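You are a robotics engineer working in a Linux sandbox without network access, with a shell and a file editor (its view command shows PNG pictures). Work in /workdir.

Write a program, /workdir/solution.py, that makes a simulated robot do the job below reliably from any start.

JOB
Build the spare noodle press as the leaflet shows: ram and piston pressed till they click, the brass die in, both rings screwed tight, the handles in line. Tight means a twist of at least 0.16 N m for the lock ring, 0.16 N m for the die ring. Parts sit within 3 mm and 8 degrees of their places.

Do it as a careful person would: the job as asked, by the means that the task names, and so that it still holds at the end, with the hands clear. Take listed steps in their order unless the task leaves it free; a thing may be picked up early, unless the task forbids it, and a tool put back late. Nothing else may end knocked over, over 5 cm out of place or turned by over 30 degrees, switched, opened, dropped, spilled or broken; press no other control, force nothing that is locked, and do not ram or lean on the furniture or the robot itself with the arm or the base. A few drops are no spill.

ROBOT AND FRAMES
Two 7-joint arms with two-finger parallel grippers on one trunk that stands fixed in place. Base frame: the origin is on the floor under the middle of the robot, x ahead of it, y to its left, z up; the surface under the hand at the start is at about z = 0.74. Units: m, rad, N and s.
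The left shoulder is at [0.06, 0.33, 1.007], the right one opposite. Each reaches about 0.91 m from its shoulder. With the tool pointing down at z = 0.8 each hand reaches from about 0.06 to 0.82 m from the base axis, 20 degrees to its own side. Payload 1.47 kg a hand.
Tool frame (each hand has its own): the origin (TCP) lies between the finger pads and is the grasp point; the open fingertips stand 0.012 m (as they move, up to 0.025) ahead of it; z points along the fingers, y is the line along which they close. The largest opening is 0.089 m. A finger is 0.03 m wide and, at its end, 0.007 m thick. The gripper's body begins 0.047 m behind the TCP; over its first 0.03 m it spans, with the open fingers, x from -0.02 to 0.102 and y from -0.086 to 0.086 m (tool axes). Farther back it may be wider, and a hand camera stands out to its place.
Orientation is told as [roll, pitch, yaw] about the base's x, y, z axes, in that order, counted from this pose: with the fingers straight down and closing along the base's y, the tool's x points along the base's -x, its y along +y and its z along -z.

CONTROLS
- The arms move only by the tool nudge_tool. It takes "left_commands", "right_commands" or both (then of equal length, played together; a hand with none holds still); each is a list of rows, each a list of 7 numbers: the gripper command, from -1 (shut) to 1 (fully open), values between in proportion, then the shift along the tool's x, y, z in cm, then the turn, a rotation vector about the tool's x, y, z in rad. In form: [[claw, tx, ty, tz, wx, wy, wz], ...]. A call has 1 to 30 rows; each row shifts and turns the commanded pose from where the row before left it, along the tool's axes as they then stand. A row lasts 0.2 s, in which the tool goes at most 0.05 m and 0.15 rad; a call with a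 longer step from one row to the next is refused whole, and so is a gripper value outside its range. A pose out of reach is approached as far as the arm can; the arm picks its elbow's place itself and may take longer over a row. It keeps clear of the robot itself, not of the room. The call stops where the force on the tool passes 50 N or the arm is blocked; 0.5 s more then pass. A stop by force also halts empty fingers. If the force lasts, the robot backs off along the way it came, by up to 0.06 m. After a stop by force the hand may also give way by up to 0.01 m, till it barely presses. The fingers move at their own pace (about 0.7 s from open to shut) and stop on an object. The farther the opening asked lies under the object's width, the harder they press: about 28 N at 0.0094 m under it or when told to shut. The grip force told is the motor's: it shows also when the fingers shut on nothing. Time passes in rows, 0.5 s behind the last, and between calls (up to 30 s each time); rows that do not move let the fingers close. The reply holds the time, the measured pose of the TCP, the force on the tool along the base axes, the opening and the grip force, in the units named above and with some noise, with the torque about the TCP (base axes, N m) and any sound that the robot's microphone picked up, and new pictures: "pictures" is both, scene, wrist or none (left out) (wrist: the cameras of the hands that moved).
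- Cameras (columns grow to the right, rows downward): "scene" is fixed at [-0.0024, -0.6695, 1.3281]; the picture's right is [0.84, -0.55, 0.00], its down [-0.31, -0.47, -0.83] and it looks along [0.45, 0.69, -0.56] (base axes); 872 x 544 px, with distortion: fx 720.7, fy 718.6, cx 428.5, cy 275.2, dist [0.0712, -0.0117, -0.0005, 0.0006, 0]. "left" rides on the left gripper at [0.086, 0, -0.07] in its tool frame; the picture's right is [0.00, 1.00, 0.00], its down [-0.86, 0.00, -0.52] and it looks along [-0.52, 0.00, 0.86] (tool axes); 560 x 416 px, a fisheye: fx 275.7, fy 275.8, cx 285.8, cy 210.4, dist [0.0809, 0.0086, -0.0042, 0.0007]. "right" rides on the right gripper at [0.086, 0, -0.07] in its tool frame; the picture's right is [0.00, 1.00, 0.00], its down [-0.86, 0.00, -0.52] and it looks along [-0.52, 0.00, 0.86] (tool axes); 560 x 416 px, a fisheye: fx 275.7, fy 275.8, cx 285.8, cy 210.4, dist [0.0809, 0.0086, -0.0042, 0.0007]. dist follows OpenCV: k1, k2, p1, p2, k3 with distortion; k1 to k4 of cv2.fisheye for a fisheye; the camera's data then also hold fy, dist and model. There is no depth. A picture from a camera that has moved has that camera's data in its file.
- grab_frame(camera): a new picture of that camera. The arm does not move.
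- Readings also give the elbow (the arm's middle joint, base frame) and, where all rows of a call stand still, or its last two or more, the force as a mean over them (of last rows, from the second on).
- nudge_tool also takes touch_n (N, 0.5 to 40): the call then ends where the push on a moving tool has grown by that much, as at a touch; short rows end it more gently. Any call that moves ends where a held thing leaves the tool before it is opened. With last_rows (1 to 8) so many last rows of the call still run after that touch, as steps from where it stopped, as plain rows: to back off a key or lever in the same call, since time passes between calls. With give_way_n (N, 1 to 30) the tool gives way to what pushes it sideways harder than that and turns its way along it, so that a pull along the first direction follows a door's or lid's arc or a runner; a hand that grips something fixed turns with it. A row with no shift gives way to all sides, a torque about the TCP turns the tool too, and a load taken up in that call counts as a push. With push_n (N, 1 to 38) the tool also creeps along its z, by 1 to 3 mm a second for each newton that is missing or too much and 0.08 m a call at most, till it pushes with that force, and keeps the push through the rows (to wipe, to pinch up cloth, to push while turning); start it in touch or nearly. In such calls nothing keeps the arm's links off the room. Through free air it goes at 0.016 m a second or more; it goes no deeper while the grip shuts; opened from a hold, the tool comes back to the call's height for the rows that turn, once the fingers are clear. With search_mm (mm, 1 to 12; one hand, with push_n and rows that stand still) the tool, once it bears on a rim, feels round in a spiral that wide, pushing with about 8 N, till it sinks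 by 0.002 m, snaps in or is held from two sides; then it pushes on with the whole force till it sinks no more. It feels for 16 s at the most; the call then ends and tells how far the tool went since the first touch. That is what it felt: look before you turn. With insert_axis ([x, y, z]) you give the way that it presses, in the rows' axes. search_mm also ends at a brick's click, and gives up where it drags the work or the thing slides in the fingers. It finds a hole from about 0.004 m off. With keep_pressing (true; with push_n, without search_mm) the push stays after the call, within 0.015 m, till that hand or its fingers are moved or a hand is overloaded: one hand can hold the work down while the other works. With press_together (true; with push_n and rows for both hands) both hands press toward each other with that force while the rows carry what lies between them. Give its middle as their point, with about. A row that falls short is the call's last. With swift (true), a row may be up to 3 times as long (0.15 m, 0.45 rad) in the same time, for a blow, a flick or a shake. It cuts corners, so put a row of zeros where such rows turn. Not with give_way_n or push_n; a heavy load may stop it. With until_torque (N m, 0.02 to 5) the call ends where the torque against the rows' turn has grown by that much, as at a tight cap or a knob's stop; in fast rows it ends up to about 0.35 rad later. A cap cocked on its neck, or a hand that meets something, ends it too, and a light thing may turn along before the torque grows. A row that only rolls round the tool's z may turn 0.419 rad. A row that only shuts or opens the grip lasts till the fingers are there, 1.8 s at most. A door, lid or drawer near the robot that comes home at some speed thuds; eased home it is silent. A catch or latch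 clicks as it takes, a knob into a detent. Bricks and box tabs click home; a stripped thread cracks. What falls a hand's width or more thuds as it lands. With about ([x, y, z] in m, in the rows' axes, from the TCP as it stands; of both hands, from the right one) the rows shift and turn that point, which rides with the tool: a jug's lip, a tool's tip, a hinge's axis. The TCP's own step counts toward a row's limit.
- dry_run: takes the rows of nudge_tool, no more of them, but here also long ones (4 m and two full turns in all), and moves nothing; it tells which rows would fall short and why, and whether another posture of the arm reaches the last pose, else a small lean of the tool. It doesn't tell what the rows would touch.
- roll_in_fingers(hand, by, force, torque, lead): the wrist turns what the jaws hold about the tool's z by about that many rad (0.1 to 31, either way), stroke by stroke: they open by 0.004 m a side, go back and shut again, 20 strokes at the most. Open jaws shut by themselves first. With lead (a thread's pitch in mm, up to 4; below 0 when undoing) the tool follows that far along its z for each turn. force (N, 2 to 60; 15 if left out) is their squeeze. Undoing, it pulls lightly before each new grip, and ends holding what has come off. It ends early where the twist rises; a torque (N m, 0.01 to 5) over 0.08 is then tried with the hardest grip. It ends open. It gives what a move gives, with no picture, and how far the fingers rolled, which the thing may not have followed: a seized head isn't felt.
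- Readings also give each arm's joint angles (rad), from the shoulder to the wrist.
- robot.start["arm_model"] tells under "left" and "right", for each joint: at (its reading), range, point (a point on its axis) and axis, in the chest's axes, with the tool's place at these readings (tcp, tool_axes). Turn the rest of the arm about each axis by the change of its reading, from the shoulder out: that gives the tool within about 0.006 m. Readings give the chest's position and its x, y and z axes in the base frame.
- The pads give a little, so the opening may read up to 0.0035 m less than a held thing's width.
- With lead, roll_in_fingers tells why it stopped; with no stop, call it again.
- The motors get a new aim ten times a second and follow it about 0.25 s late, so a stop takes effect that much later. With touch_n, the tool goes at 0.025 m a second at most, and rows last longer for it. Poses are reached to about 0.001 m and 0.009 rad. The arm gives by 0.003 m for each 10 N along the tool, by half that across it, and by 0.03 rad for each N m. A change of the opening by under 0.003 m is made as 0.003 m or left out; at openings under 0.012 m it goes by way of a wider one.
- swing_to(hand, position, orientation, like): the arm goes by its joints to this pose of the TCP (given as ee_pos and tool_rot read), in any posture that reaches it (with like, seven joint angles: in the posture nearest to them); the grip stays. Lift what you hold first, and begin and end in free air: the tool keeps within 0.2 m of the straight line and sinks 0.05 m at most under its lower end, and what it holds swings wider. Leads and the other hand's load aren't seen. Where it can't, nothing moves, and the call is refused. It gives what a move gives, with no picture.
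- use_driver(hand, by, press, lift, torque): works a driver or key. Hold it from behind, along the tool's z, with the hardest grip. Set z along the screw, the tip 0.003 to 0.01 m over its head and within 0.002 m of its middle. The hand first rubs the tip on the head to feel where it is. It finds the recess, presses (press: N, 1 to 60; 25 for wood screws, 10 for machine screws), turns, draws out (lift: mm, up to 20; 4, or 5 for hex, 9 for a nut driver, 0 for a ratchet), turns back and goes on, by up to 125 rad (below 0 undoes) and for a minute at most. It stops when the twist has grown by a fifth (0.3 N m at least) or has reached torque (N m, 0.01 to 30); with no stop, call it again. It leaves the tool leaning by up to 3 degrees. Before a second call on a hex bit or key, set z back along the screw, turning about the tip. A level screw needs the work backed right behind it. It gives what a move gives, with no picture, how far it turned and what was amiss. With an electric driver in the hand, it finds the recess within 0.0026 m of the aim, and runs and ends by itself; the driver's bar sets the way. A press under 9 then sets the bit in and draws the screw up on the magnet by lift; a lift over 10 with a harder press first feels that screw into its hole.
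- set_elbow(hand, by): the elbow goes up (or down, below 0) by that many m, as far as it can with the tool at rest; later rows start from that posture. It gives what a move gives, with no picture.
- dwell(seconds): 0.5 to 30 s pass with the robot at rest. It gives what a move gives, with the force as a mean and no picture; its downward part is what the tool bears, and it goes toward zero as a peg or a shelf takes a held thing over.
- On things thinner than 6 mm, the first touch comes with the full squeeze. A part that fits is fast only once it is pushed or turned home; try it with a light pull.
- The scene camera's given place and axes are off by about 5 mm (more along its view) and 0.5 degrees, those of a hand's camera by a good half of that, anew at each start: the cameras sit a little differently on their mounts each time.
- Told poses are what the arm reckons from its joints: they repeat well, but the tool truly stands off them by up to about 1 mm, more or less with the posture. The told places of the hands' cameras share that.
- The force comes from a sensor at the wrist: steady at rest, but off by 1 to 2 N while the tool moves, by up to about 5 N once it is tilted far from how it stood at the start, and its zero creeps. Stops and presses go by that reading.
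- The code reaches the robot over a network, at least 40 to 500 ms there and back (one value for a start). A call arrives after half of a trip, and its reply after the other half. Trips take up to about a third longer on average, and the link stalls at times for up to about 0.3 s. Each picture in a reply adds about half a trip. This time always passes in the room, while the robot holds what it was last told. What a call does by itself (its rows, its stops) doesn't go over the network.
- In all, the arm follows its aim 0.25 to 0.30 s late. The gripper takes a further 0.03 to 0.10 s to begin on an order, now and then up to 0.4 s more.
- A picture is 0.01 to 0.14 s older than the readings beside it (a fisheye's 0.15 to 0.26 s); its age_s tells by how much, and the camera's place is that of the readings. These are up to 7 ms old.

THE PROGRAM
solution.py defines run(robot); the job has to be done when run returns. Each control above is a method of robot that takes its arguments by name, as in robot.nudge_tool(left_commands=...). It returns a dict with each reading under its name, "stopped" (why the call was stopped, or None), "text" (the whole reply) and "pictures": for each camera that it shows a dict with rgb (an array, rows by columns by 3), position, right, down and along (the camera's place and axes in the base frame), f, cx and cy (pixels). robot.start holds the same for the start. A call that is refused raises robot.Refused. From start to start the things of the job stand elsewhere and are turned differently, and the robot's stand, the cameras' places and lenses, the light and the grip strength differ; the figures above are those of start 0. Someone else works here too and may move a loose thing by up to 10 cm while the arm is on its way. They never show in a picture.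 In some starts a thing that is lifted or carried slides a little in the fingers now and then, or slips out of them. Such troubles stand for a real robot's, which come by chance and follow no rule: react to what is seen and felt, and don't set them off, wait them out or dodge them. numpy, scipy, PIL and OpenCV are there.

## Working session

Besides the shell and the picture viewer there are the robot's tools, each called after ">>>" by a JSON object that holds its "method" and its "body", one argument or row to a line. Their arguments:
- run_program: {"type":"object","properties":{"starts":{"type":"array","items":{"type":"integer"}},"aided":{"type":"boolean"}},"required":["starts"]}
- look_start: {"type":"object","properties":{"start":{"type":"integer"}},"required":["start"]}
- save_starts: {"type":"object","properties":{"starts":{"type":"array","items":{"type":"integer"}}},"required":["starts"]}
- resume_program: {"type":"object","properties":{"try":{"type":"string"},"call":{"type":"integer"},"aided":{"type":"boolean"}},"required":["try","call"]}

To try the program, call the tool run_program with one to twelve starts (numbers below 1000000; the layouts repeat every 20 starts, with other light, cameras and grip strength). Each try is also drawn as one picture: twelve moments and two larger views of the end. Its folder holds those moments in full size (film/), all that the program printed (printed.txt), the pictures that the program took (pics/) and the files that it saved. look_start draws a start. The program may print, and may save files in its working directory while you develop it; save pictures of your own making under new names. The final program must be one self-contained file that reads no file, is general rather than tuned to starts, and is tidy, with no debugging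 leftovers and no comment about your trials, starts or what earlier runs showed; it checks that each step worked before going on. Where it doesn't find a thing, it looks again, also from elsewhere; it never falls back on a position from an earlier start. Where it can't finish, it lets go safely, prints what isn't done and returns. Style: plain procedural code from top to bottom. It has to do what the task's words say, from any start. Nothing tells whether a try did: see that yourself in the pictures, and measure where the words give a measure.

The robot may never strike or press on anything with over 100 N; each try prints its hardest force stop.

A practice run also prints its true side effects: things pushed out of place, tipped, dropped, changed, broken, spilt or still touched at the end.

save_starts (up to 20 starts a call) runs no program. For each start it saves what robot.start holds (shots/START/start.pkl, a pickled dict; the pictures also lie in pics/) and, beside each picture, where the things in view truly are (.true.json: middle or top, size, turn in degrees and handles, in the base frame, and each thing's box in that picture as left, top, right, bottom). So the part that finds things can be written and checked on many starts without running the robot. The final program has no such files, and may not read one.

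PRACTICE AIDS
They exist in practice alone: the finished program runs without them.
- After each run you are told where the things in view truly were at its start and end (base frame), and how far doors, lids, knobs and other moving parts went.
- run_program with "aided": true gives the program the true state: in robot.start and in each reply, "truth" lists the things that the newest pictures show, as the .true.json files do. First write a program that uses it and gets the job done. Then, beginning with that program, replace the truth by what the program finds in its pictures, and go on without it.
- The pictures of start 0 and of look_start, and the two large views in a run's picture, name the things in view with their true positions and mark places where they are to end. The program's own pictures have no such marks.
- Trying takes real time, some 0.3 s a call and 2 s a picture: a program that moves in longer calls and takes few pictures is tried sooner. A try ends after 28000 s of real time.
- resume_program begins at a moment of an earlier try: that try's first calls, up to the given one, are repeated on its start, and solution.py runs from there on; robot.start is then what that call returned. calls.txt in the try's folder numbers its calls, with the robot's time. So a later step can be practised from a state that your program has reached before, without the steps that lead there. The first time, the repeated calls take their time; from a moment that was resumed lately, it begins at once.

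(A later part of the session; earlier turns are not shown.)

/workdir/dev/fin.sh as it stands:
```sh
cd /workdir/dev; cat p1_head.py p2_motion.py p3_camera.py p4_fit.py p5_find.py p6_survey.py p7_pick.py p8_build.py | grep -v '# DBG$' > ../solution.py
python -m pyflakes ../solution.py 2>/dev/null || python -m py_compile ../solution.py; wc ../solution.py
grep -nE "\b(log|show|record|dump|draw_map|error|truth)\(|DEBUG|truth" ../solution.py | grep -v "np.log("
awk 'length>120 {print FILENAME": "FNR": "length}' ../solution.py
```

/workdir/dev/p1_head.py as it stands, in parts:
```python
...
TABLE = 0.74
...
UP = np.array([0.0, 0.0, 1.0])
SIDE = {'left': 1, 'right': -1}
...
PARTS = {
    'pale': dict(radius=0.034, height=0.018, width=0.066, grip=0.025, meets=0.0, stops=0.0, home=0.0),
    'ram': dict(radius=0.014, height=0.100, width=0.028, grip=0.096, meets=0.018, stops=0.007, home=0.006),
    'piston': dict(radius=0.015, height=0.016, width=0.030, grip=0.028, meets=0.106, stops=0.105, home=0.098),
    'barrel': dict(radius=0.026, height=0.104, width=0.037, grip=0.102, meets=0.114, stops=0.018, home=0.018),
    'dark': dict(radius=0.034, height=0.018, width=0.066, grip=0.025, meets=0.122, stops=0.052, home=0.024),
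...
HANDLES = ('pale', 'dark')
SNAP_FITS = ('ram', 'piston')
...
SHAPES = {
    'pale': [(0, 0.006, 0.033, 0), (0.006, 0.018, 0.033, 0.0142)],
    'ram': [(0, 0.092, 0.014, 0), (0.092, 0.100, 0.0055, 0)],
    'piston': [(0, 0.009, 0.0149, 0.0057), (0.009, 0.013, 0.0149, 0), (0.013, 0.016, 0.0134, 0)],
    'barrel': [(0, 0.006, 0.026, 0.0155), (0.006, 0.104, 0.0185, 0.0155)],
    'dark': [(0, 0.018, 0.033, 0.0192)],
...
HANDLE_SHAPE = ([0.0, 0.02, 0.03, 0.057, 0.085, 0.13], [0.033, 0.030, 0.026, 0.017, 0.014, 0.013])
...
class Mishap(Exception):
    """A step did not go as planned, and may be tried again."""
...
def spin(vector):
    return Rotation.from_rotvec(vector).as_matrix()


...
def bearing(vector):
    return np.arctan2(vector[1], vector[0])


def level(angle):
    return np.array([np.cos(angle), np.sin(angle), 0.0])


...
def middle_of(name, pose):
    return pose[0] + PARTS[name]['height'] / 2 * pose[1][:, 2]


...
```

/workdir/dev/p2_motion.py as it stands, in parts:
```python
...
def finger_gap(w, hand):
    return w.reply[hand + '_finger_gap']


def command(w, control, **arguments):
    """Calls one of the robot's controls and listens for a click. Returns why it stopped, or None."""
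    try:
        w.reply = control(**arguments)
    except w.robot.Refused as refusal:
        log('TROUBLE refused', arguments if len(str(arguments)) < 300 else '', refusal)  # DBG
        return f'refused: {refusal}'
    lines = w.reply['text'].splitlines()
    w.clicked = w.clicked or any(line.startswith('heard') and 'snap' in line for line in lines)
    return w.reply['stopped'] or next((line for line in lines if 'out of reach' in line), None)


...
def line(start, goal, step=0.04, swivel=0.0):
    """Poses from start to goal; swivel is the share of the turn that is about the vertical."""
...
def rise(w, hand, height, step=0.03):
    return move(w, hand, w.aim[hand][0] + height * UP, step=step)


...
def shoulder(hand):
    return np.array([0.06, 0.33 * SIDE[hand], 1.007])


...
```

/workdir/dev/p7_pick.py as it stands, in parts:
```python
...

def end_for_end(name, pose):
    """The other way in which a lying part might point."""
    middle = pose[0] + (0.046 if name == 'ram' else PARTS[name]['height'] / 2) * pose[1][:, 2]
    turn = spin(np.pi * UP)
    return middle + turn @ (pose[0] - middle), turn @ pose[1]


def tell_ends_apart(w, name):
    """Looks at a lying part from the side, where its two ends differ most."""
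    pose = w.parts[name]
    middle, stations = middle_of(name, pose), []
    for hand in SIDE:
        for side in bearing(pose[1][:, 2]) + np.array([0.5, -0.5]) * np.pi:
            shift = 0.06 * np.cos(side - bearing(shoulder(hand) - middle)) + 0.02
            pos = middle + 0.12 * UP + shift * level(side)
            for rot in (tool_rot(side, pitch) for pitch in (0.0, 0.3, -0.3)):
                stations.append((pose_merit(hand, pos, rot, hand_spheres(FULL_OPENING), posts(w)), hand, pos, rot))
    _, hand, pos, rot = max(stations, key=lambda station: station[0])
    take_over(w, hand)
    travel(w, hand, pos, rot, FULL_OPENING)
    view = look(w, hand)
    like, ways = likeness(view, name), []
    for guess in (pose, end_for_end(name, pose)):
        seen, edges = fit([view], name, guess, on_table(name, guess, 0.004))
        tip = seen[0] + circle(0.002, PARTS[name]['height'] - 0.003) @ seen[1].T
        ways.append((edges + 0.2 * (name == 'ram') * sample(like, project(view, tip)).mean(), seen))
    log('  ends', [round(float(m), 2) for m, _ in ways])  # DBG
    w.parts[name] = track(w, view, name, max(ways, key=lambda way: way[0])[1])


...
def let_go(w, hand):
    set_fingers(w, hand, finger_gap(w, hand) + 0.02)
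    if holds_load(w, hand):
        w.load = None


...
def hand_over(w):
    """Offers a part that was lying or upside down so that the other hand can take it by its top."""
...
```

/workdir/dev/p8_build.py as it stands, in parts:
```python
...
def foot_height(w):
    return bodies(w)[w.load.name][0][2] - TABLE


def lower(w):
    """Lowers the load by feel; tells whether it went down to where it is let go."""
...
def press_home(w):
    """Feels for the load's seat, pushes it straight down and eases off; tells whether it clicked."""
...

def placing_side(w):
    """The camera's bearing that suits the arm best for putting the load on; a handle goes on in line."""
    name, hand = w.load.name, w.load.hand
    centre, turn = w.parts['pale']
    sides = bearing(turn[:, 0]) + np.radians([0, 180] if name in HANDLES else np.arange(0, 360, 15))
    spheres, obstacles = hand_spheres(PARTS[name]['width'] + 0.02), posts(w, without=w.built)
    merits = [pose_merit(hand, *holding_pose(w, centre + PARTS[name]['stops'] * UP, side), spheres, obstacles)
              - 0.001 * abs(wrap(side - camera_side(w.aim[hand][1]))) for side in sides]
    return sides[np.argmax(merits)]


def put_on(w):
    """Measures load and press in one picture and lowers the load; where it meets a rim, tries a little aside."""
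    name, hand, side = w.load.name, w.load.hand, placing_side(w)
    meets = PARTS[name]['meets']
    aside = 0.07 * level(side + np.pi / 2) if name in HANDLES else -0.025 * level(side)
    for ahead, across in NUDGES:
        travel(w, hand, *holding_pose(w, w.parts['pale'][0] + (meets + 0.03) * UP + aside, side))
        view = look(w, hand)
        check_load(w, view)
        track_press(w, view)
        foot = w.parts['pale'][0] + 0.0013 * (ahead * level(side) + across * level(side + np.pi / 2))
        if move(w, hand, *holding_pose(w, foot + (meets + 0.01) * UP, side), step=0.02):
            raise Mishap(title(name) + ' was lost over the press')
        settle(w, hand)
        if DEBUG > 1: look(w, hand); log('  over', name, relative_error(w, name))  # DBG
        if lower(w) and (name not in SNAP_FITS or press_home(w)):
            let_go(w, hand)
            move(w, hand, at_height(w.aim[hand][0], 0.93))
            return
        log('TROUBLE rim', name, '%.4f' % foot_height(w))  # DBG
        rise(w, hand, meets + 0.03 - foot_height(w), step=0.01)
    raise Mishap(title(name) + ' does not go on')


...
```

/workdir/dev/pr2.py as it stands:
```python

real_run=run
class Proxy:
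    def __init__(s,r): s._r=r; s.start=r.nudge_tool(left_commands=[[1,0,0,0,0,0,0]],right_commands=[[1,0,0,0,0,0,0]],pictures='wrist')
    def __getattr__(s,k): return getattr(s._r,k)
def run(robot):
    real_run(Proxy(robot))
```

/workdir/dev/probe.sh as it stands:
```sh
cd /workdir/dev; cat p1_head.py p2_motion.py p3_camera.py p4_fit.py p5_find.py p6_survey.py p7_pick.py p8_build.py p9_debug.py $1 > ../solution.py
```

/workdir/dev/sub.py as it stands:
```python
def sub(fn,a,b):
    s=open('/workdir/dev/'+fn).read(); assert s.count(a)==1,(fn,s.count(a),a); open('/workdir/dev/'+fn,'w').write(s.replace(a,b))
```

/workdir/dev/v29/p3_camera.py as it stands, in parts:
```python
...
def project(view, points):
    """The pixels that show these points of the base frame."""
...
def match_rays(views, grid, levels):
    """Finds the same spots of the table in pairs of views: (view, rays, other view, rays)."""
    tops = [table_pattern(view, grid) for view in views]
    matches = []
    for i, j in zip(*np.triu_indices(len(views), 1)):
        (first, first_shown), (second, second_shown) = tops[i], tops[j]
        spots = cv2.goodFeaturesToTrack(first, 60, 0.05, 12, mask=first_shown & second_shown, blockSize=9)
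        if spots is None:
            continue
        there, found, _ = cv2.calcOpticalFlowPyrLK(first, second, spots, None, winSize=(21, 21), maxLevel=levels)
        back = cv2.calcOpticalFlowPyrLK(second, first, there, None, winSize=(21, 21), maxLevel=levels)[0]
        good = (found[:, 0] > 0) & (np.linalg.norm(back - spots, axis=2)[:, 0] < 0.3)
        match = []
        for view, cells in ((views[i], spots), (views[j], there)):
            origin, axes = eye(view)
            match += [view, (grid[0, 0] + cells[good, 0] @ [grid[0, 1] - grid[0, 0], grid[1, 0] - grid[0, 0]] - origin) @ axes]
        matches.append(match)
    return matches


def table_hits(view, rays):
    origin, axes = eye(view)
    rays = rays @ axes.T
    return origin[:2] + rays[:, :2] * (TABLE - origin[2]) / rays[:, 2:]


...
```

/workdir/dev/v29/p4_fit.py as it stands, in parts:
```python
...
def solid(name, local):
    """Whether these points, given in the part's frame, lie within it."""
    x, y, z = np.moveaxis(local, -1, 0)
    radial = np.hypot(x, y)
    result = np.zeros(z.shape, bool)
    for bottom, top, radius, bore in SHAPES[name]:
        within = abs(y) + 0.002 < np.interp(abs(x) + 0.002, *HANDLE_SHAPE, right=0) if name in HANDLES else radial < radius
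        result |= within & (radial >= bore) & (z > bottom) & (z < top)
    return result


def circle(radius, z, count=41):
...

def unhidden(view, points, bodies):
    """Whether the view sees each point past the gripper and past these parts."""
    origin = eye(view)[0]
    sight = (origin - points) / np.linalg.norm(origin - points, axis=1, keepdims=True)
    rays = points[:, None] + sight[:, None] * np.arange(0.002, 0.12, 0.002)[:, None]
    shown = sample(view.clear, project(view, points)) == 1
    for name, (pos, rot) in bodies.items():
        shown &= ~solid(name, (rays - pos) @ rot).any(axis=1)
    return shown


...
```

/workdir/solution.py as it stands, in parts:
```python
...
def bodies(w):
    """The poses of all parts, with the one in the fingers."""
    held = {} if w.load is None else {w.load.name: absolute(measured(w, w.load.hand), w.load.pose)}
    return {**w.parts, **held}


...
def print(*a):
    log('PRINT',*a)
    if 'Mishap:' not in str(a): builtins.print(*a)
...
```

View /tmp/m.png

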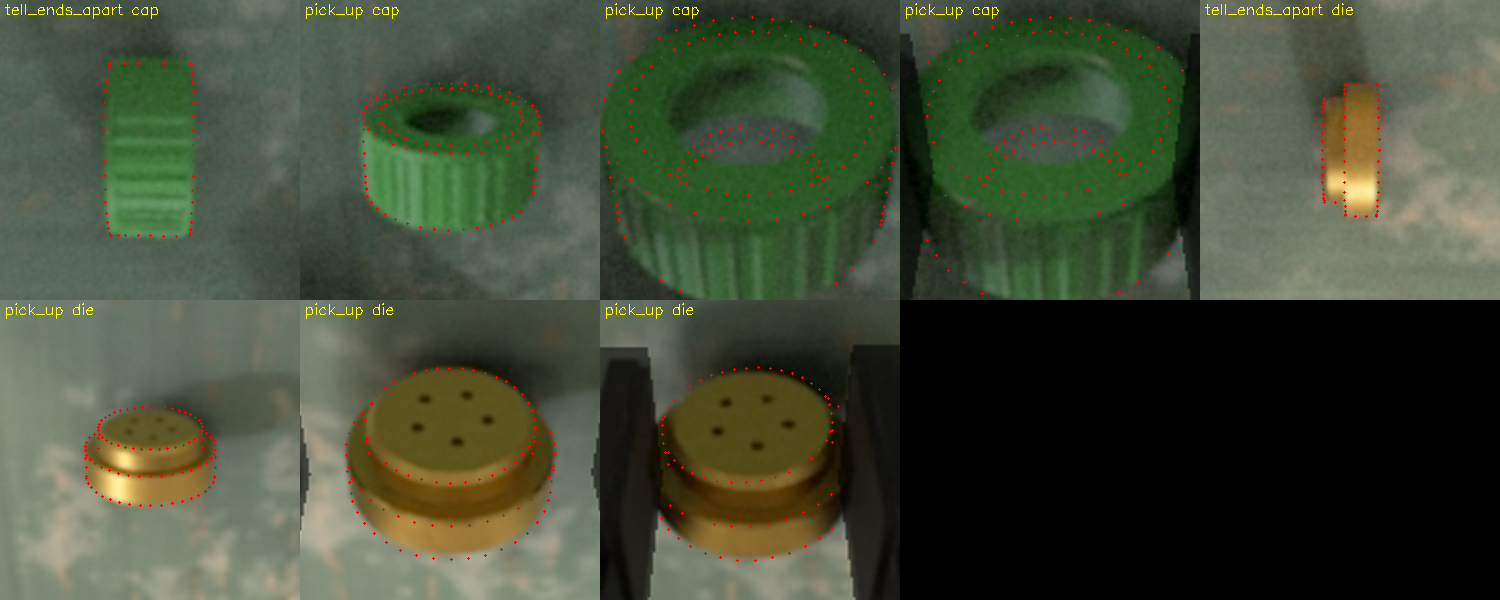

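```bash
cd /workdir/dev; cat > /tmp/e1.py <<'E'
import sys; sys.path.insert(0,'/workdir/dev')
from sub import sub
sub('p7_pick.py','''def end_for_end(name, pose):
    """The other way in which a lying part might point."""
    middle = pose[0] + (0.046 if name == 'ram' else PARTS[name]['height'] / 2) * pose[1][:, 2]
    turn = spin(np.pi * UP)
    return middle + turn @ (pose[0] - middle), turn @ pose[1]
''','''def end_for_end(name, pose, about=UP):
    """The pose of a part with its ends swapped by half a turn about this axis."""
    middle = pose[0] + (0.046 if name == 'ram' else PARTS[name]['height'] / 2) * pose[1][:, 2]
    turn = spin(np.pi * about)
    return middle + turn @ (pose[0] - middle), turn @ pose[1]
''')
sub('p7_pick.py','''    """Looks at a lying part from the side, where its two ends differ most."""
    pose = w.parts[name]
    middle, stations = middle_of(name, pose), []
    for hand in SIDE:
        for side in bearing(pose[1][:, 2]) + np.array([0.5, -0.5]) * np.pi:
            shift = 0.06 * np.cos(side - bearing(shoulder(hand) - middle)) + 0.02
            pos = middle + 0.12 * UP + shift * level(side)
''','''    """Looks at a lying part from where its two ends differ most: into a bore, or else from the side."""
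    pose, end_on = w.parts[name], name in ('piston', 'cap')
    middle, stations = middle_of(name, pose), []
    for hand in SIDE:
        for side in bearing(pose[1][:, 2]) + np.radians([0, 180] if end_on else [90, -90]):
            shift = 0.06 * np.cos(side - bearing(shoulder(hand) - middle)) + 0.02
            pos = middle + (0.05 * UP + 0.01 * level(side) if end_on else 0.12 * UP + shift * level(side))
''')
sub('p8_build.py','''        if lower(w) and (name not in SNAP_FITS or press_home(w)):
            let_go(w, hand)
''','''        if lower(w) and (name not in SNAP_FITS or press_home(w)):
            check_thread(w)
            let_go(w, hand)
''')
sub('p8_build.py','''def placing_side(w):''','''def check_thread(w):
    """The lock ring's ends look alike, but upside down it sinks too far; then it is taken off and turned over."""
    load = w.load
    if load.name == 'lock' and foot_height(w) < PARTS['lock']['stops'] - 0.004:
        rise(w, load.hand, 0.08, step=0.01)
        load.pose = end_for_end(load.name, load.pose, load.pose[1][:, 0])
        hand_over(w)
        raise Mishap('the lock ring was upside down')


def placing_side(w):''')
E
python /tmp/e1.py; grep -n "job begins" ../runs/036_start*/log.txt; grep -nE " 30[0-9]\.[0-9]" ../runs/036_start78/calls.txt | head; grep -nE " 27[7-9]\.[0-9]" ../runs/036_start92/calls.txt | head; sh probe.sh pr2.py
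```

```text
../runs/036_start78/log.txt:88:TROUBLE job begins 304.4
../runs/036_start92/log.txt:91:TROUBLE job begins 278.8
145:145 303.3 s nudge_tool
146:146 304.4 s swing_to
147:147 305.4 s nudge_tool
148:148 306.8 s nudge_tool
149:149 307.9 s nudge_tool
150:150 309.3 s nudge_tool
147:147 277.0 s swing_to
148:148 278.8 s swing_to
149:149 279.7 s nudge_tool
```

>>> {"method": "resume_program", "body": {
  "try": "036_start78",
  "call": 146,
  "aided": true
}}

```text
start 78: the program ran to its end; ended at 1205 s after 370 calls; force stops 2, the hardest at 52 N; side effects: none; picture: runs/037_start78/film.png
truly, at the start (base frame, m): pale wooden handle middle [0.41, -0.088, 0.749], turned -13.0 degrees; pipe barrel middle [0.542, -0.333, 0.792], turned -123.0 degrees; dark wooden handle middle [0.375, 0.085, 0.749], turned -176.0 degrees; ribbed sleeve middle [0.361, -0.204, 0.759], turned 2.0 degrees; brass noodle die middle [0.337, -0.282, 0.747], turned -163.0 degrees; wooden ram middle [0.657, 0.149, 0.754], turned 96.0 degrees; piston head middle [0.58, 0.08, 0.748], turned 44.0 degrees; lock ring middle [0.52, -0.217, 0.748], turned 122.0 degrees; die ring middle [0.602, 0.264, 0.751], turned -28.0 degrees; slotted ribbon die middle [0.34, -0.37, 0.747], turned -60.0 degrees; leaflet middle [0.746, -0.15, 0.873], turned -96.0 degrees
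truly, at the end (base frame, m): pale wooden handle middle [0.411, -0.088, 0.749], turned -10.0 degrees; pipe barrel middle [0.411, -0.087, 0.81], turned 113.0 degrees; dark wooden handle middle [0.411, -0.087, 0.773], turned 171.0 degrees; ribbed sleeve middle [0.41, -0.087, 0.801], turned 77.0 degrees; brass noodle die middle [0.411, -0.087, 0.863], turned 68.0 degrees; lock ring middle [0.411, -0.087, 0.828], turned -108.0 degrees; die ring middle [0.411, -0.087, 0.863], turned 165.0 degrees; slotted ribbon die middle [0.34, -0.37, 0.747], turned -60.0 degrees; pink mesh rack middle [0.335, -0.565, 0.75], turned -90.0 degrees; pink mesh rack middle [0.535, -0.635, 0.75], turned -70.0 degrees; bamboo spacer middle [0.28, -0.75, 0.757], turned -90.0 degrees
TROUBLE the lock ring was upside down 790.6 ([0.449, 0.22, 1.003], 0)
TROUBLE rim die 0.1197
TROUBLE rim cap 0.1278
The noodle press is built.
```

>>> {"method": "resume_program", "body": {
  "try": "036_start92",
  "call": 148,
  "aided": true
}}

```text
start 92: the program ran to its end; ended at 1133 s after 373 calls; force stops 4, the hardest at 50 N; side effects: none; picture: runs/038_start92/film.png
truly, at the start (base frame, m): pale wooden handle middle [0.529, -0.096, 0.749], turned 4.0 degrees; pipe barrel middle [0.675, -0.464, 0.792], turned 156.0 degrees; dark wooden handle middle [0.34, -0.023, 0.749], turned -87.0 degrees; ribbed sleeve middle [0.474, -0.182, 0.759], turned -3.0 degrees; brass noodle die middle [0.607, -0.297, 0.747], turned -124.0 degrees; wooden ram middle [0.67, 0.18, 0.754], turned -71.0 degrees; piston head middle [0.49, -0.27, 0.748], turned 35.0 degrees; lock ring middle [0.33, -0.279, 0.748], turned 177.0 degrees; die ring middle [0.531, 0.145, 0.751], turned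 118.0 degrees; slotted ribbon die middle [0.39, -0.47, 0.747], turned -60.0 degrees
truly, at the end (base frame, m): pale wooden handle middle [0.477, -0.003, 0.749], turned -46.0 degrees; pipe barrel middle [0.477, -0.002, 0.81], turned -123.0 degrees; dark wooden handle middle [0.477, -0.002, 0.773], turned -45.0 degrees; ribbed sleeve middle [0.477, -0.002, 0.801], turned 171.0 degrees; brass noodle die middle [0.477, -0.002, 0.863], turned -128.0 degrees; lock ring middle [0.477, -0.002, 0.828], turned 143.0 degrees; die ring middle [0.477, -0.002, 0.863], turned -9.0 degrees; slotted ribbon die middle [0.39, -0.47, 0.747], turned -60.0 degrees; pink mesh rack middle [0.385, -0.665, 0.75], turned -90.0 degrees
truly, parts that move: light switch rocker turns from -7 (shut) to 7 (open) degrees: 7 at the start, 7 to 7 on the way, 7 at the end
TROUBLE the brass die is not where it was 824.8 ([0.668, -0.211, 0.747], 180)
TROUBLE rim cap 0.1264
The noodle press is built.
```

```bash
cd /workdir/runs; grep -nE "TROUBLE|ends|way up|lower lock|rolled|offered|taken|STOP" 037_start78/log.txt | cut -c1-200; echo; grep -nE "TROUBLE|ends|way up|lower lock|rolled|offered|taken|STOP|die" 038_start92/log.txt | cut -c1-220
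```

```text
32:look 18 tell_ends_apart ram left t 429.4 cpu 13
33:  ends [0.74, 0.6]
45:  offered edges 0.54 [-0.945 -0.451 -1.905] err (array([0.9, 0.4, 0.1]), 0)
46:   taken t 472.1 r [0.4691, 0.0, 1.0698] F [0.5, 0.2, -0.2] T [-0.11, 0.08, -0.1] gap 0.0285 28.3 q [ 0.1  0.2  0.6  1.5 -0.1  1.4 -2.4]  stops so far: 2, the hardest at 52 N
50:  taken edges 0.54 err (array([-0.5,  0.3, -0.7]), 0)
62:  way up [0.43, 0.61]
72:  offered edges 0.61 [-0.782 -1.52  -0.639] err (array([ 0.3, -1.5,  0.5]), 90)
73:   taken t 565.7 r [0.4688, -0.0295, 0.9696] F [1.0, 0.7, 2.4] T [-0.32, 0.02, 0.13] gap 0.0295 27.7 q [-0.4  0.3  0.5  2.3  1.6  1.4 -1. ]  stops so far: 2, the hardest at 52 N
77:  taken edges 0.57 err (array([-2. , -0.3, -0.2]), 1)
144:   lower lock foot 0.0813 t 747.8 r [0.4121, -0.0864, 0.8469] F [-0.2, 0.6, -0.8] T [-0.09, 0.0, 0.0] gap 0.0488 27.8 q [ 0.   0.1  0.6  2.4 -0.   0.7  0.5]  stops so far: 2, the hardest at 52 N
148:  offered edges 0.60 [0.75  0.197 0.976] err (array([ 0.1, -0.2, -0.1]), 90)
149:   taken t 773.6 l [0.4716, 0.0257, 0.9708] F [0.1, 0.1, -0.4] T [-0.04, -0.08, -0.06] gap 0.0488 27.5 q [-0.8  0.4  1.   2.3  1.5  1.2 -1. ]  stops so far: 2, the hardest at 52 N
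153:  taken edges 0.65 err (array([-0.7, -0.7,  0.3]), 0)
155:TROUBLE the lock ring was upside down 790.6 ([0.449, 0.22, 1.003], 0)
181:   lower lock foot 0.0862 t 875.8 l [0.412, -0.086, 0.8523] F [-0.1, -0.3, 0.4] T [0.0, 0.03, 0.0] gap 0.0485 27.3 q [-1.2 -0.9  1.8  1.8  1.   1.2  0.3] stopped in row 14 (left hand): the force o
188:   rolled 14.975 t 968.0 r [0.41, -0.0868, 0.8447] F [-0.8, 0.4, -0.5] T [-0.05, -0.1, 0.01] gap 0.072 0.0 q [ 0.3  0.1  0.3  2.4 -0.   0.7  0.2] the twist at the wrist rose to the torque asked fo
197:  way up [0.68, 0.6]
212:TROUBLE rim die 0.1197
220:look 75 tell_ends_apart cap left t 1030.6 cpu 20
221:  ends [0.6, 0.45]
233:  offered edges 0.62 [ 0.503 -0.823 -0.374] err (array([-0.5, -0.3,  0.6]), 0)
234:   taken t 1070.9 r [0.4703, -0.0005, 1.0006] F [0.3, -0.1, -0.4] T [-0.08, -0.02, -0.17] gap 0.0475 27.7 q [ 0.2  0.2  0.6  1.7 -0.1  1.2 -2.4]  stops so far: 2, the hardest at 52 N
237:  taken edges 0.61 err (array([-1.3,  0.3, -1.5]), 0)
245:TROUBLE rim cap 0.1278
258:   rolled 12.723 t 1184.6 r [0.4108, -0.0888, 0.8808] F [-0.5, 0.3, -0.9] T [-0.04, -0.04, 0.0] gap 0.0712 0.1 q [ 0.2 -0.   0.4  2.3  0.   0.8  0.9] the twist at the wrist rose to the torque aske

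28:  find die [(2.15, [0.581, -0.219, 0.747], 1), (2.09, [0.581, -0.22, 0.747], -1), (1.45, [0.577, -0.215, 0.759], 0)]
45:look 22 tell_ends_apart ram left t 423.0 cpu 13
46:  ends [0.51, 0.73]
58:  offered edges 0.53 [ 0.489 -0.885 -0.636] err (array([1. , 0.6, 0.4]), 0)
59:   taken t 453.9 r [0.4701, 0.0002, 1.0712] F [0.2, 0.1, -0.3] T [-0.06, 0.01, -0.06] gap 0.0284 28.6 q [ 0.5  0.2  0.2  1.5 -0.   1.4 -2.4]  stops so far: 4, the hardest at 50 N
62:  taken edges 0.56 err (array([ 1.4,  0.4, -0.8]), 0)
74:  way up [0.48, 0.68]
84:  offered edges 0.56 [-0.111  1.735  2.188] err (array([-0.3, -1.2, -0.8]), 90)
85:   taken t 535.1 l [0.4698, 0.0289, 0.9721] F [-0.2, -2.2, 2.6] T [0.39, 0.04, 0.03] gap 0.0296 28.1 q [-0.4  0.3  0.6  2.3  1.6  1.4 -1. ]  stops so far: 4, the hardest at 50 N
90:  taken edges 0.60 err (array([-1.6, -0.6, -1.1]), 1)
156:   lower lock foot 0.0859 t 699.4 r [0.4758, -0.001, 0.852] F [0.3, -0.1, -0.1] T [0.03, -0.01, -0.01] gap 0.0484 27.5 q [-0.1  0.5  0.9  1.9 -0.5  0.9  1. ] stopped in row 13 (right hand): the force on the tool chan
163:   rolled 17.523 t 801.6 r [0.4756, -0.0016, 0.8447] F [0.4, -0.2, -0.4] T [0.04, 0.06, -0.02] gap 0.0728 0.1 q [ 0.3  0.4  0.3  2.  -0.2  0.8 -0.2] the twist at the wrist rose to the torque asked for stops so far: 4
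170:plan die right merit 0.008 room 0.054 stretch 0.533 twist -0.21 lean 0.00 roll 0.00 open 0.060
171:look 59 pick_up die right t 820.0 cpu 16
172:  way up [0.61, 0.72]
173:  track die edges 0.63 moved [0.011 0.    0.   ] err (array([-1.5,  0.7,  0.5]), 180)
174:look 60 pick_up die right t 824.8 cpu 16
175:  track die edges 0.14 moved [-0.232 -0.292  0.   ] err (array([-86.7,  -9.9,   0.5]), 180)
176:PRINT Mishap: the brass die is not where it was
177:TROUBLE the brass die is not where it was 824.8 ([0.668, -0.211, 0.747], 180)
188:  find die [(2.13, [0.665, -0.209, 0.747], 1), (2.05, [0.666, -0.21, 0.747], -1), (1.41, [0.663, -0.203, 0.759], 0)]
189:plan die right merit 0.002 room 0.012 stretch 0.617 twist -0.98 lean 0.00 roll 0.00 open 0.060
190:look 69 pick_up die right t 879.7 cpu 18
191:  way up [0.59, 0.72]
192:  track die edges 0.64 moved [ 0.001 -0.008  0.   ] err (array([-0. , -0.3,  0.5]), 180)
193:look 70 pick_up die right t 884.6 cpu 18
194:  track die edges 0.61 moved [ 0.443 -0.579  0.   ] err (array([ 0.7, -0.4,  0.5]), 180)
195:look 71 pick_up die right t 887.5 cpu 18
196:  held die err (array([ 0.4, -1.4, -0.5]), 180)
200:look 72 hand_over die left t 907.5 cpu 18
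201:  offered edges 0.66 [-1.066 -0.682  2.799] err (array([ 1.7, -3.3, -1.1]), 90)
202:   taken t 912.2 l [0.4693, 0.0308, 0.9734] F [-0.1, -2.3, 2.6] T [0.4, 0.02, -0.01] gap 0.038 28.4 q [-0.6  0.3  0.8  2.3  1.6  1.3 -1. ]  stops so far: 4, the hardest at 50 N
206:look 73 hand_over die left t 929.8 cpu 18
207:  taken edges 0.73 err (array([-2.7,  0.2, -2.7]), 0)
208:look 74 put_on die left t 933.9 cpu 18
209:  load die edges 0.65 side 0.3 [-1.405  0.073  1.657] [-0.001 -0.039 -0.001] err (array([-2.5, -0.1, -2.7]), 1)
212:   lower die foot 0.1192 t 936.9 l [0.4787, -0.0009, 0.8904] F [-0.1, -0.5, 0.4] T [0.07, 0.02, 0.02] gap 0.038 28.2 q [-1.4 -0.7  1.8  1.9  0.8  1.2  0.7] stopped in row 6 (left hand): the force on the tool changed 
213:look 75 add_part die left t 939.8 cpu 18
214:  seated die edges 0.58 colour 0.99 off 0.4
215:look 76 tell_ends_apart cap left t 953.4 cpu 18
216:  ends [0.56, 0.46]
228:  offered edges 0.62 [-0.148 -0.712  0.241] err (array([0.1, 0.6, 0.2]), 0)
229:   taken t 994.6 r [0.4704, -0.0001, 1.0008] F [0.4, 0.0, -0.4] T [-0.06, 0.01, -0.12] gap 0.0476 27.5 q [ 0.1  0.2  0.6  1.7 -0.1  1.2 -2.4]  stops so far: 4, the hardest at 50 N
233:  taken edges 0.60 err (array([-1.3,  0.5, -2. ]), 0)
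236:  track die edges 0.63 moved [ 0.325 -1.007  0.   ] err (array([ 0.5,  1.7, -3.5]), 11)
241:TROUBLE rim cap 0.1264
244:  track die edges 0.66 moved [-1.843  0.664  0.   ] err (array([0.7, 1. , 0.5]), 0)
253:   rolled 12.776 t 1106.8 r [0.475, -0.0018, 0.8809] F [0.6, 0.1, -0.5] T [-0.01, 0.1, -0.01] gap 0.07 0.2 q [ 0.5  0.3  0.2  1.9 -0.1  0.9  1.2] the twist at the wrist rose to the torque asked for stops so far: 4, t
```

View /workdir/runs/037_start78/film.png

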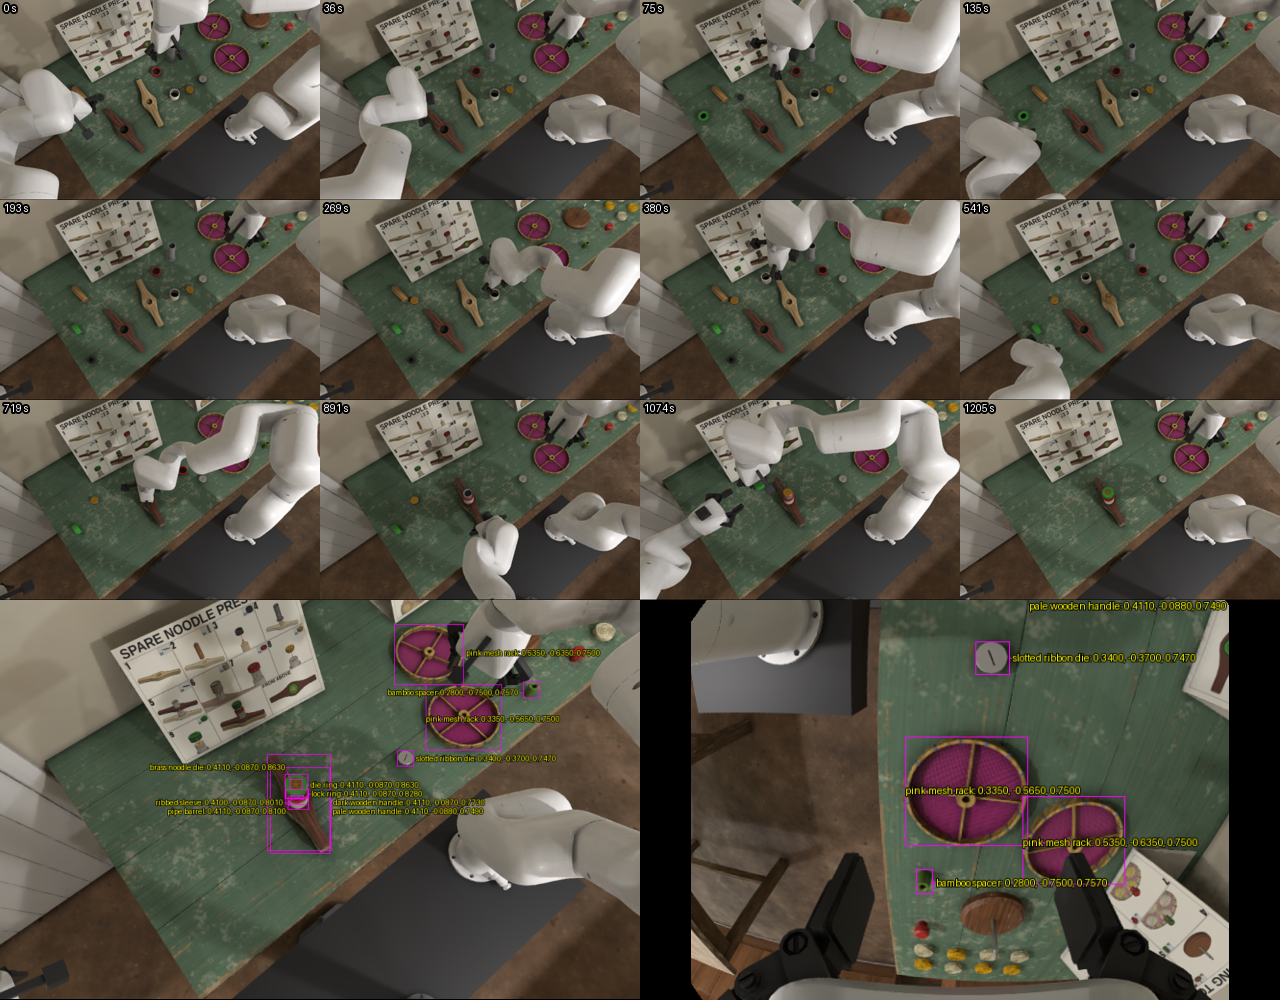

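```bash
cd /workdir/dev; python - <<'E'
from sub import sub
sub('p8_build.py',"PARTS['lock']['stops'] - 0.004:","PARTS['lock']['stops'] - 0.003:")
E
sh fin.sh; awk 'length>120 {print FNR": "$0}' ../solution.py; grep -h "lower die foot" ../runs/02[3-9]*/log.txt | awk '{print $4}' | sort -n | uniq -c | tr '\n' ' '; echo;  grep -h "lower cap foot" ../runs/02[3-9]*/log.txt | awk '{print $4}' | sort -n | uniq -c | tr '\n' ' '
```

```text
 1481  9063 69980 ../solution.py
69:# log(red / green), log(blue / green) and log brightness, all counted from the table's
../solution.py: 459: 121
../solution.py: 491: 127
../solution.py: 524: 124
../solution.py: 541: 123
../solution.py: 567: 123
../solution.py: 598: 132
../solution.py: 620: 126
../solution.py: 643: 121
../solution.py: 671: 121
459:     return make_view(w.cameras[hand], measured(w, hand), w.reply[hand + '_finger_gap'], w.reply['pictures'][hand]['rgb'])
491:             match += [view, (grid[0, 0] + cells[good, 0] @ [grid[0, 1] - grid[0, 0], grid[1, 0] - grid[0, 0]] - origin) @ axes]
524:         gaps = [(table_hits(one, rays) - table_hits(other, other_rays)).ravel() for one, rays, other, other_rays in matches]
541:         within = abs(y) + 0.002 < np.interp(abs(x) + 0.002, *HANDLE_SHAPE, right=0) if name in HANDLES else radial < radius
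567:         curves += [np.c_[along, side * widths, rim], np.linspace([side * 0.13, -0.012, end], [side * 0.13, 0.009, end], 8)]
598:     taps = pixels[:, None, None] + steps[:, None, None] * normals[:, None, None] + np.array([[-2], [0], [2]]) * along[:, None, None]
620:                 slopes.append(((project(view, points + 0.01 * motions) - project(view, points)) * normals).sum(axis=2) / 0.01)
643:     rows = [[shift, 0, 0, 0, 0, 0], [0, shift, 0, 0, 0, 0], [0, 0, 0, 0, 0, shift / (0.07 if name in HANDLES else 0.03)]]
671:         poses.append(((TABLE + (radius - sag * height / 2 if lying else height / 2)) * UP - height / 2 * rot[:, 2], rot))
      1 0.1155       2 0.1156       2 0.1158       4 0.1159       6 0.1160       1 0.1161       5 0.1162       4 0.1163       1 0.1165       2 0.1166       3 0.1168       1 0.1171       1 0.1172       1 0.1174       1 0.1197 
      1 0.1173       1 0.1175       1 0.1176      10 0.1178       1 0.1179       7 0.1180       3 0.1181       1 0.1187       1 0.1192       1 0.1202       1 0.1204       2 0.1205       1 0.1206       2 0.1208       1 0.1284       5 0.1286       3 0.1287       4 0.1288       3 0.1289       6 0.1290       4 0.1292       2 0.1293       1 0.1299       3 0.1300       2 0.1305 
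```

```bash
cd /workdir/dev; python - <<'E'
from sub import sub
sub('p3_camera.py',"w.reply[hand + '_finger_gap'], w.reply['pictures'][hand]['rgb'])","finger_gap(w, hand), w.reply['pictures'][hand]['rgb'])")
sub('p3_camera.py',"""    matches = []
    for i, j in zip""","""    cell, matches = [grid[0, 1] - grid[0, 0], grid[1, 0] - grid[0, 0]], []
    for i, j in zip""")
sub('p3_camera.py',"cells[good, 0] @ [grid[0, 1] - grid[0, 0], grid[1, 0] - grid[0, 0]] - origin)","cells[good, 0] @ cell - origin)")
sub('p3_camera.py',"""        gaps = [(table_hits(one, rays) - table_hits(other, other_rays)).ravel() for one, rays, other, other_rays in matches]
        return np.concatenate([0.05 * millis, *(1000 * gap for gap in gaps)])""","""        gaps = [table_hits(one, rays) - table_hits(other, other_rays) for one, rays, other, other_rays in matches]
        return np.concatenate([0.05 * millis, *(1000 * gap.ravel() for gap in gaps)])""")
sub('p4_fit.py',"""    result = np.zeros(z.shape, bool)
    for bottom, top, radius, bore in SHAPES[name]:
        within = abs(y) + 0.002 < np.interp(abs(x) + 0.002, *HANDLE_SHAPE, right=0) if name in HANDLES else radial < radius
""","""    result = np.zeros(z.shape, bool)
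    for bottom, top, radius, bore in SHAPES[name]:
        if name in HANDLES:
            within = abs(y) + 0.002 < np.interp(abs(x) + 0.002, *HANDLE_SHAPE, right=0)
        else:
            within = radial < radius
""")
sub('p4_fit.py',"""        curves += [np.c_[along, side * widths, rim], np.linspace([side * 0.13, -0.012, end], [side * 0.13, 0.009, end], 8)]
""","""        curves.append(np.c_[along, side * widths, rim])
        curves.append(np.linspace([side * 0.13, -0.012, end], [side * 0.13, 0.009, end], 8))
""")
sub('p4_fit.py',"""    taps = pixels[:, None, None] + steps[:, None, None] * normals[:, None, None] + np.array([[-2], [0], [2]]) * along[:, None, None]
""","""    taps = pixels[:, None, None] + steps[:, None, None] * normals[:, None, None]
    taps = taps + np.array([[-2], [0], [2]]) * along[:, None, None]
""")
sub('p4_fit.py',"""                slopes.append(((project(view, points + 0.01 * motions) - project(view, points)) * normals).sum(axis=2) / 0.01)
""","""                drift = (project(view, points + 0.01 * motions) - project(view, points)) / 0.01
                slopes.append((drift * normals).sum(axis=2))
""")
sub('p4_fit.py',"""    rows = [[shift, 0, 0, 0, 0, 0], [0, shift, 0, 0, 0, 0], [0, 0, 0, 0, 0, shift / (0.07 if name in HANDLES else 0.03)]]
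""","""    turn = shift / (0.07 if name in HANDLES else 0.03)
    rows = [[shift, 0, 0, 0, 0, 0], [0, shift, 0, 0, 0, 0], [0, 0, 0, 0, 0, turn]]
""")
sub('p5_find.py',"""        poses.append(((TABLE + (radius - sag * height / 2 if lying else height / 2)) * UP - height / 2 * rot[:, 2], rot))
""","""        middle = (TABLE + (radius - sag * height / 2 if lying else height / 2)) * UP
        poses.append((middle - height / 2 * rot[:, 2], rot))
""")
for f in ('p2_motion.py','p3_camera.py','p4_fit.py','p5_find.py','p6_survey.py','p7_pick.py','p8_build.py'):
    s=open(f).read().strip('\n'); open(f,'w').write('\n\n'+s+'\n')
s=open('p1_head.py').read().strip('\n'); open('p1_head.py','w').write(s+'\n')
E
cat > lint.py <<'E'
import ast,sys,builtins
src=open('/workdir/solution.py').read(); t=ast.parse(src)
top={}
for n in t.body:
    if isinstance(n,(ast.FunctionDef,ast.ClassDef)): top[n.name]=n
    elif isinstance(n,ast.Assign):
        for x in n.targets: top[x.id]=n
    elif isinstance(n,(ast.Import,ast.ImportFrom)):
        for a in n.names: top[a.asname or a.name]=n
loads={n.id for n in ast.walk(t) if isinstance(n,ast.Name) and isinstance(n.ctx,ast.Load)}
print('unused top',[k for k in top if k not in loads])
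for f in t.body:
    if isinstance(f,ast.FunctionDef):
        st={n.id for n in ast.walk(f) if isinstance(n,ast.Name) and isinstance(n.ctx,ast.Store)}|{a.arg for n in ast.walk(f) if isinstance(n,ast.arguments) for a in n.args+([n.kwarg] if n.kwarg else [])}|{n.name for n in ast.walk(f) if isinstance(n,(ast.FunctionDef,ast.ExceptHandler)) and n is not f and n.name}
        ld={n.id for n in ast.walk(f) if isinstance(n,ast.Name) and isinstance(n.ctx,ast.Load)}
        u=st-ld-{'_'}; m=ld-st-set(top)-set(dir(builtins)); sh=st&set(top)
        if u or m or sh: print(f.name,'unused',u,'undefined',m,'shadows',sh)
E
sh fin.sh; python lint.py; sh mk.sh
```

```text
 1492  9076 70137 ../solution.py
69:# log(red / green), log(blue / green) and log brightness, all counted from the table's
unused top ['run']
command unused set() undefined set() shadows {'line'}
unhidden unused set() undefined set() shadows {'bodies'}
get_ready unused {'again', 'name'} undefined set() shadows set()
stand_clear unused {'again', 'name'} undefined set() shadows set()
1582 ../solution.py
```

```bash
cd /workdir/dev; python - <<'E'
from sub import sub
sub('p2_motion.py',"""    lines = w.reply['text'].splitlines()
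    w.clicked = w.clicked or any(line.startswith('heard') and 'snap' in line for line in lines)
    return w.reply['stopped'] or next((line for line in lines if 'out of reach' in line), None)""","""    notes = w.reply['text'].splitlines()
    w.clicked = w.clicked or any(note.startswith('heard') and 'snap' in note for note in notes)
    return w.reply['stopped'] or next((note for note in notes if 'out of reach' in note), None)""")
sub('p4_fit.py',"def unhidden(view, points, bodies):","def unhidden(view, points, parts):")
sub('p4_fit.py',"for name, (pos, rot) in bodies.items():","for name, (pos, rot) in parts.items():")
E
sh fin.sh; python lint.py; mkdir -p v39; cp p[1-9]_*.py v39/; cp ../solution.py v39/solution.py
```

```text
 1492  9076 70135 ../solution.py
69:# log(red / green), log(blue / green) and log brightness, all counted from the table's
unused top ['run']
get_ready unused {'name', 'again'} undefined set() shadows set()
stand_clear unused {'name', 'again'} undefined set() shadows set()
```

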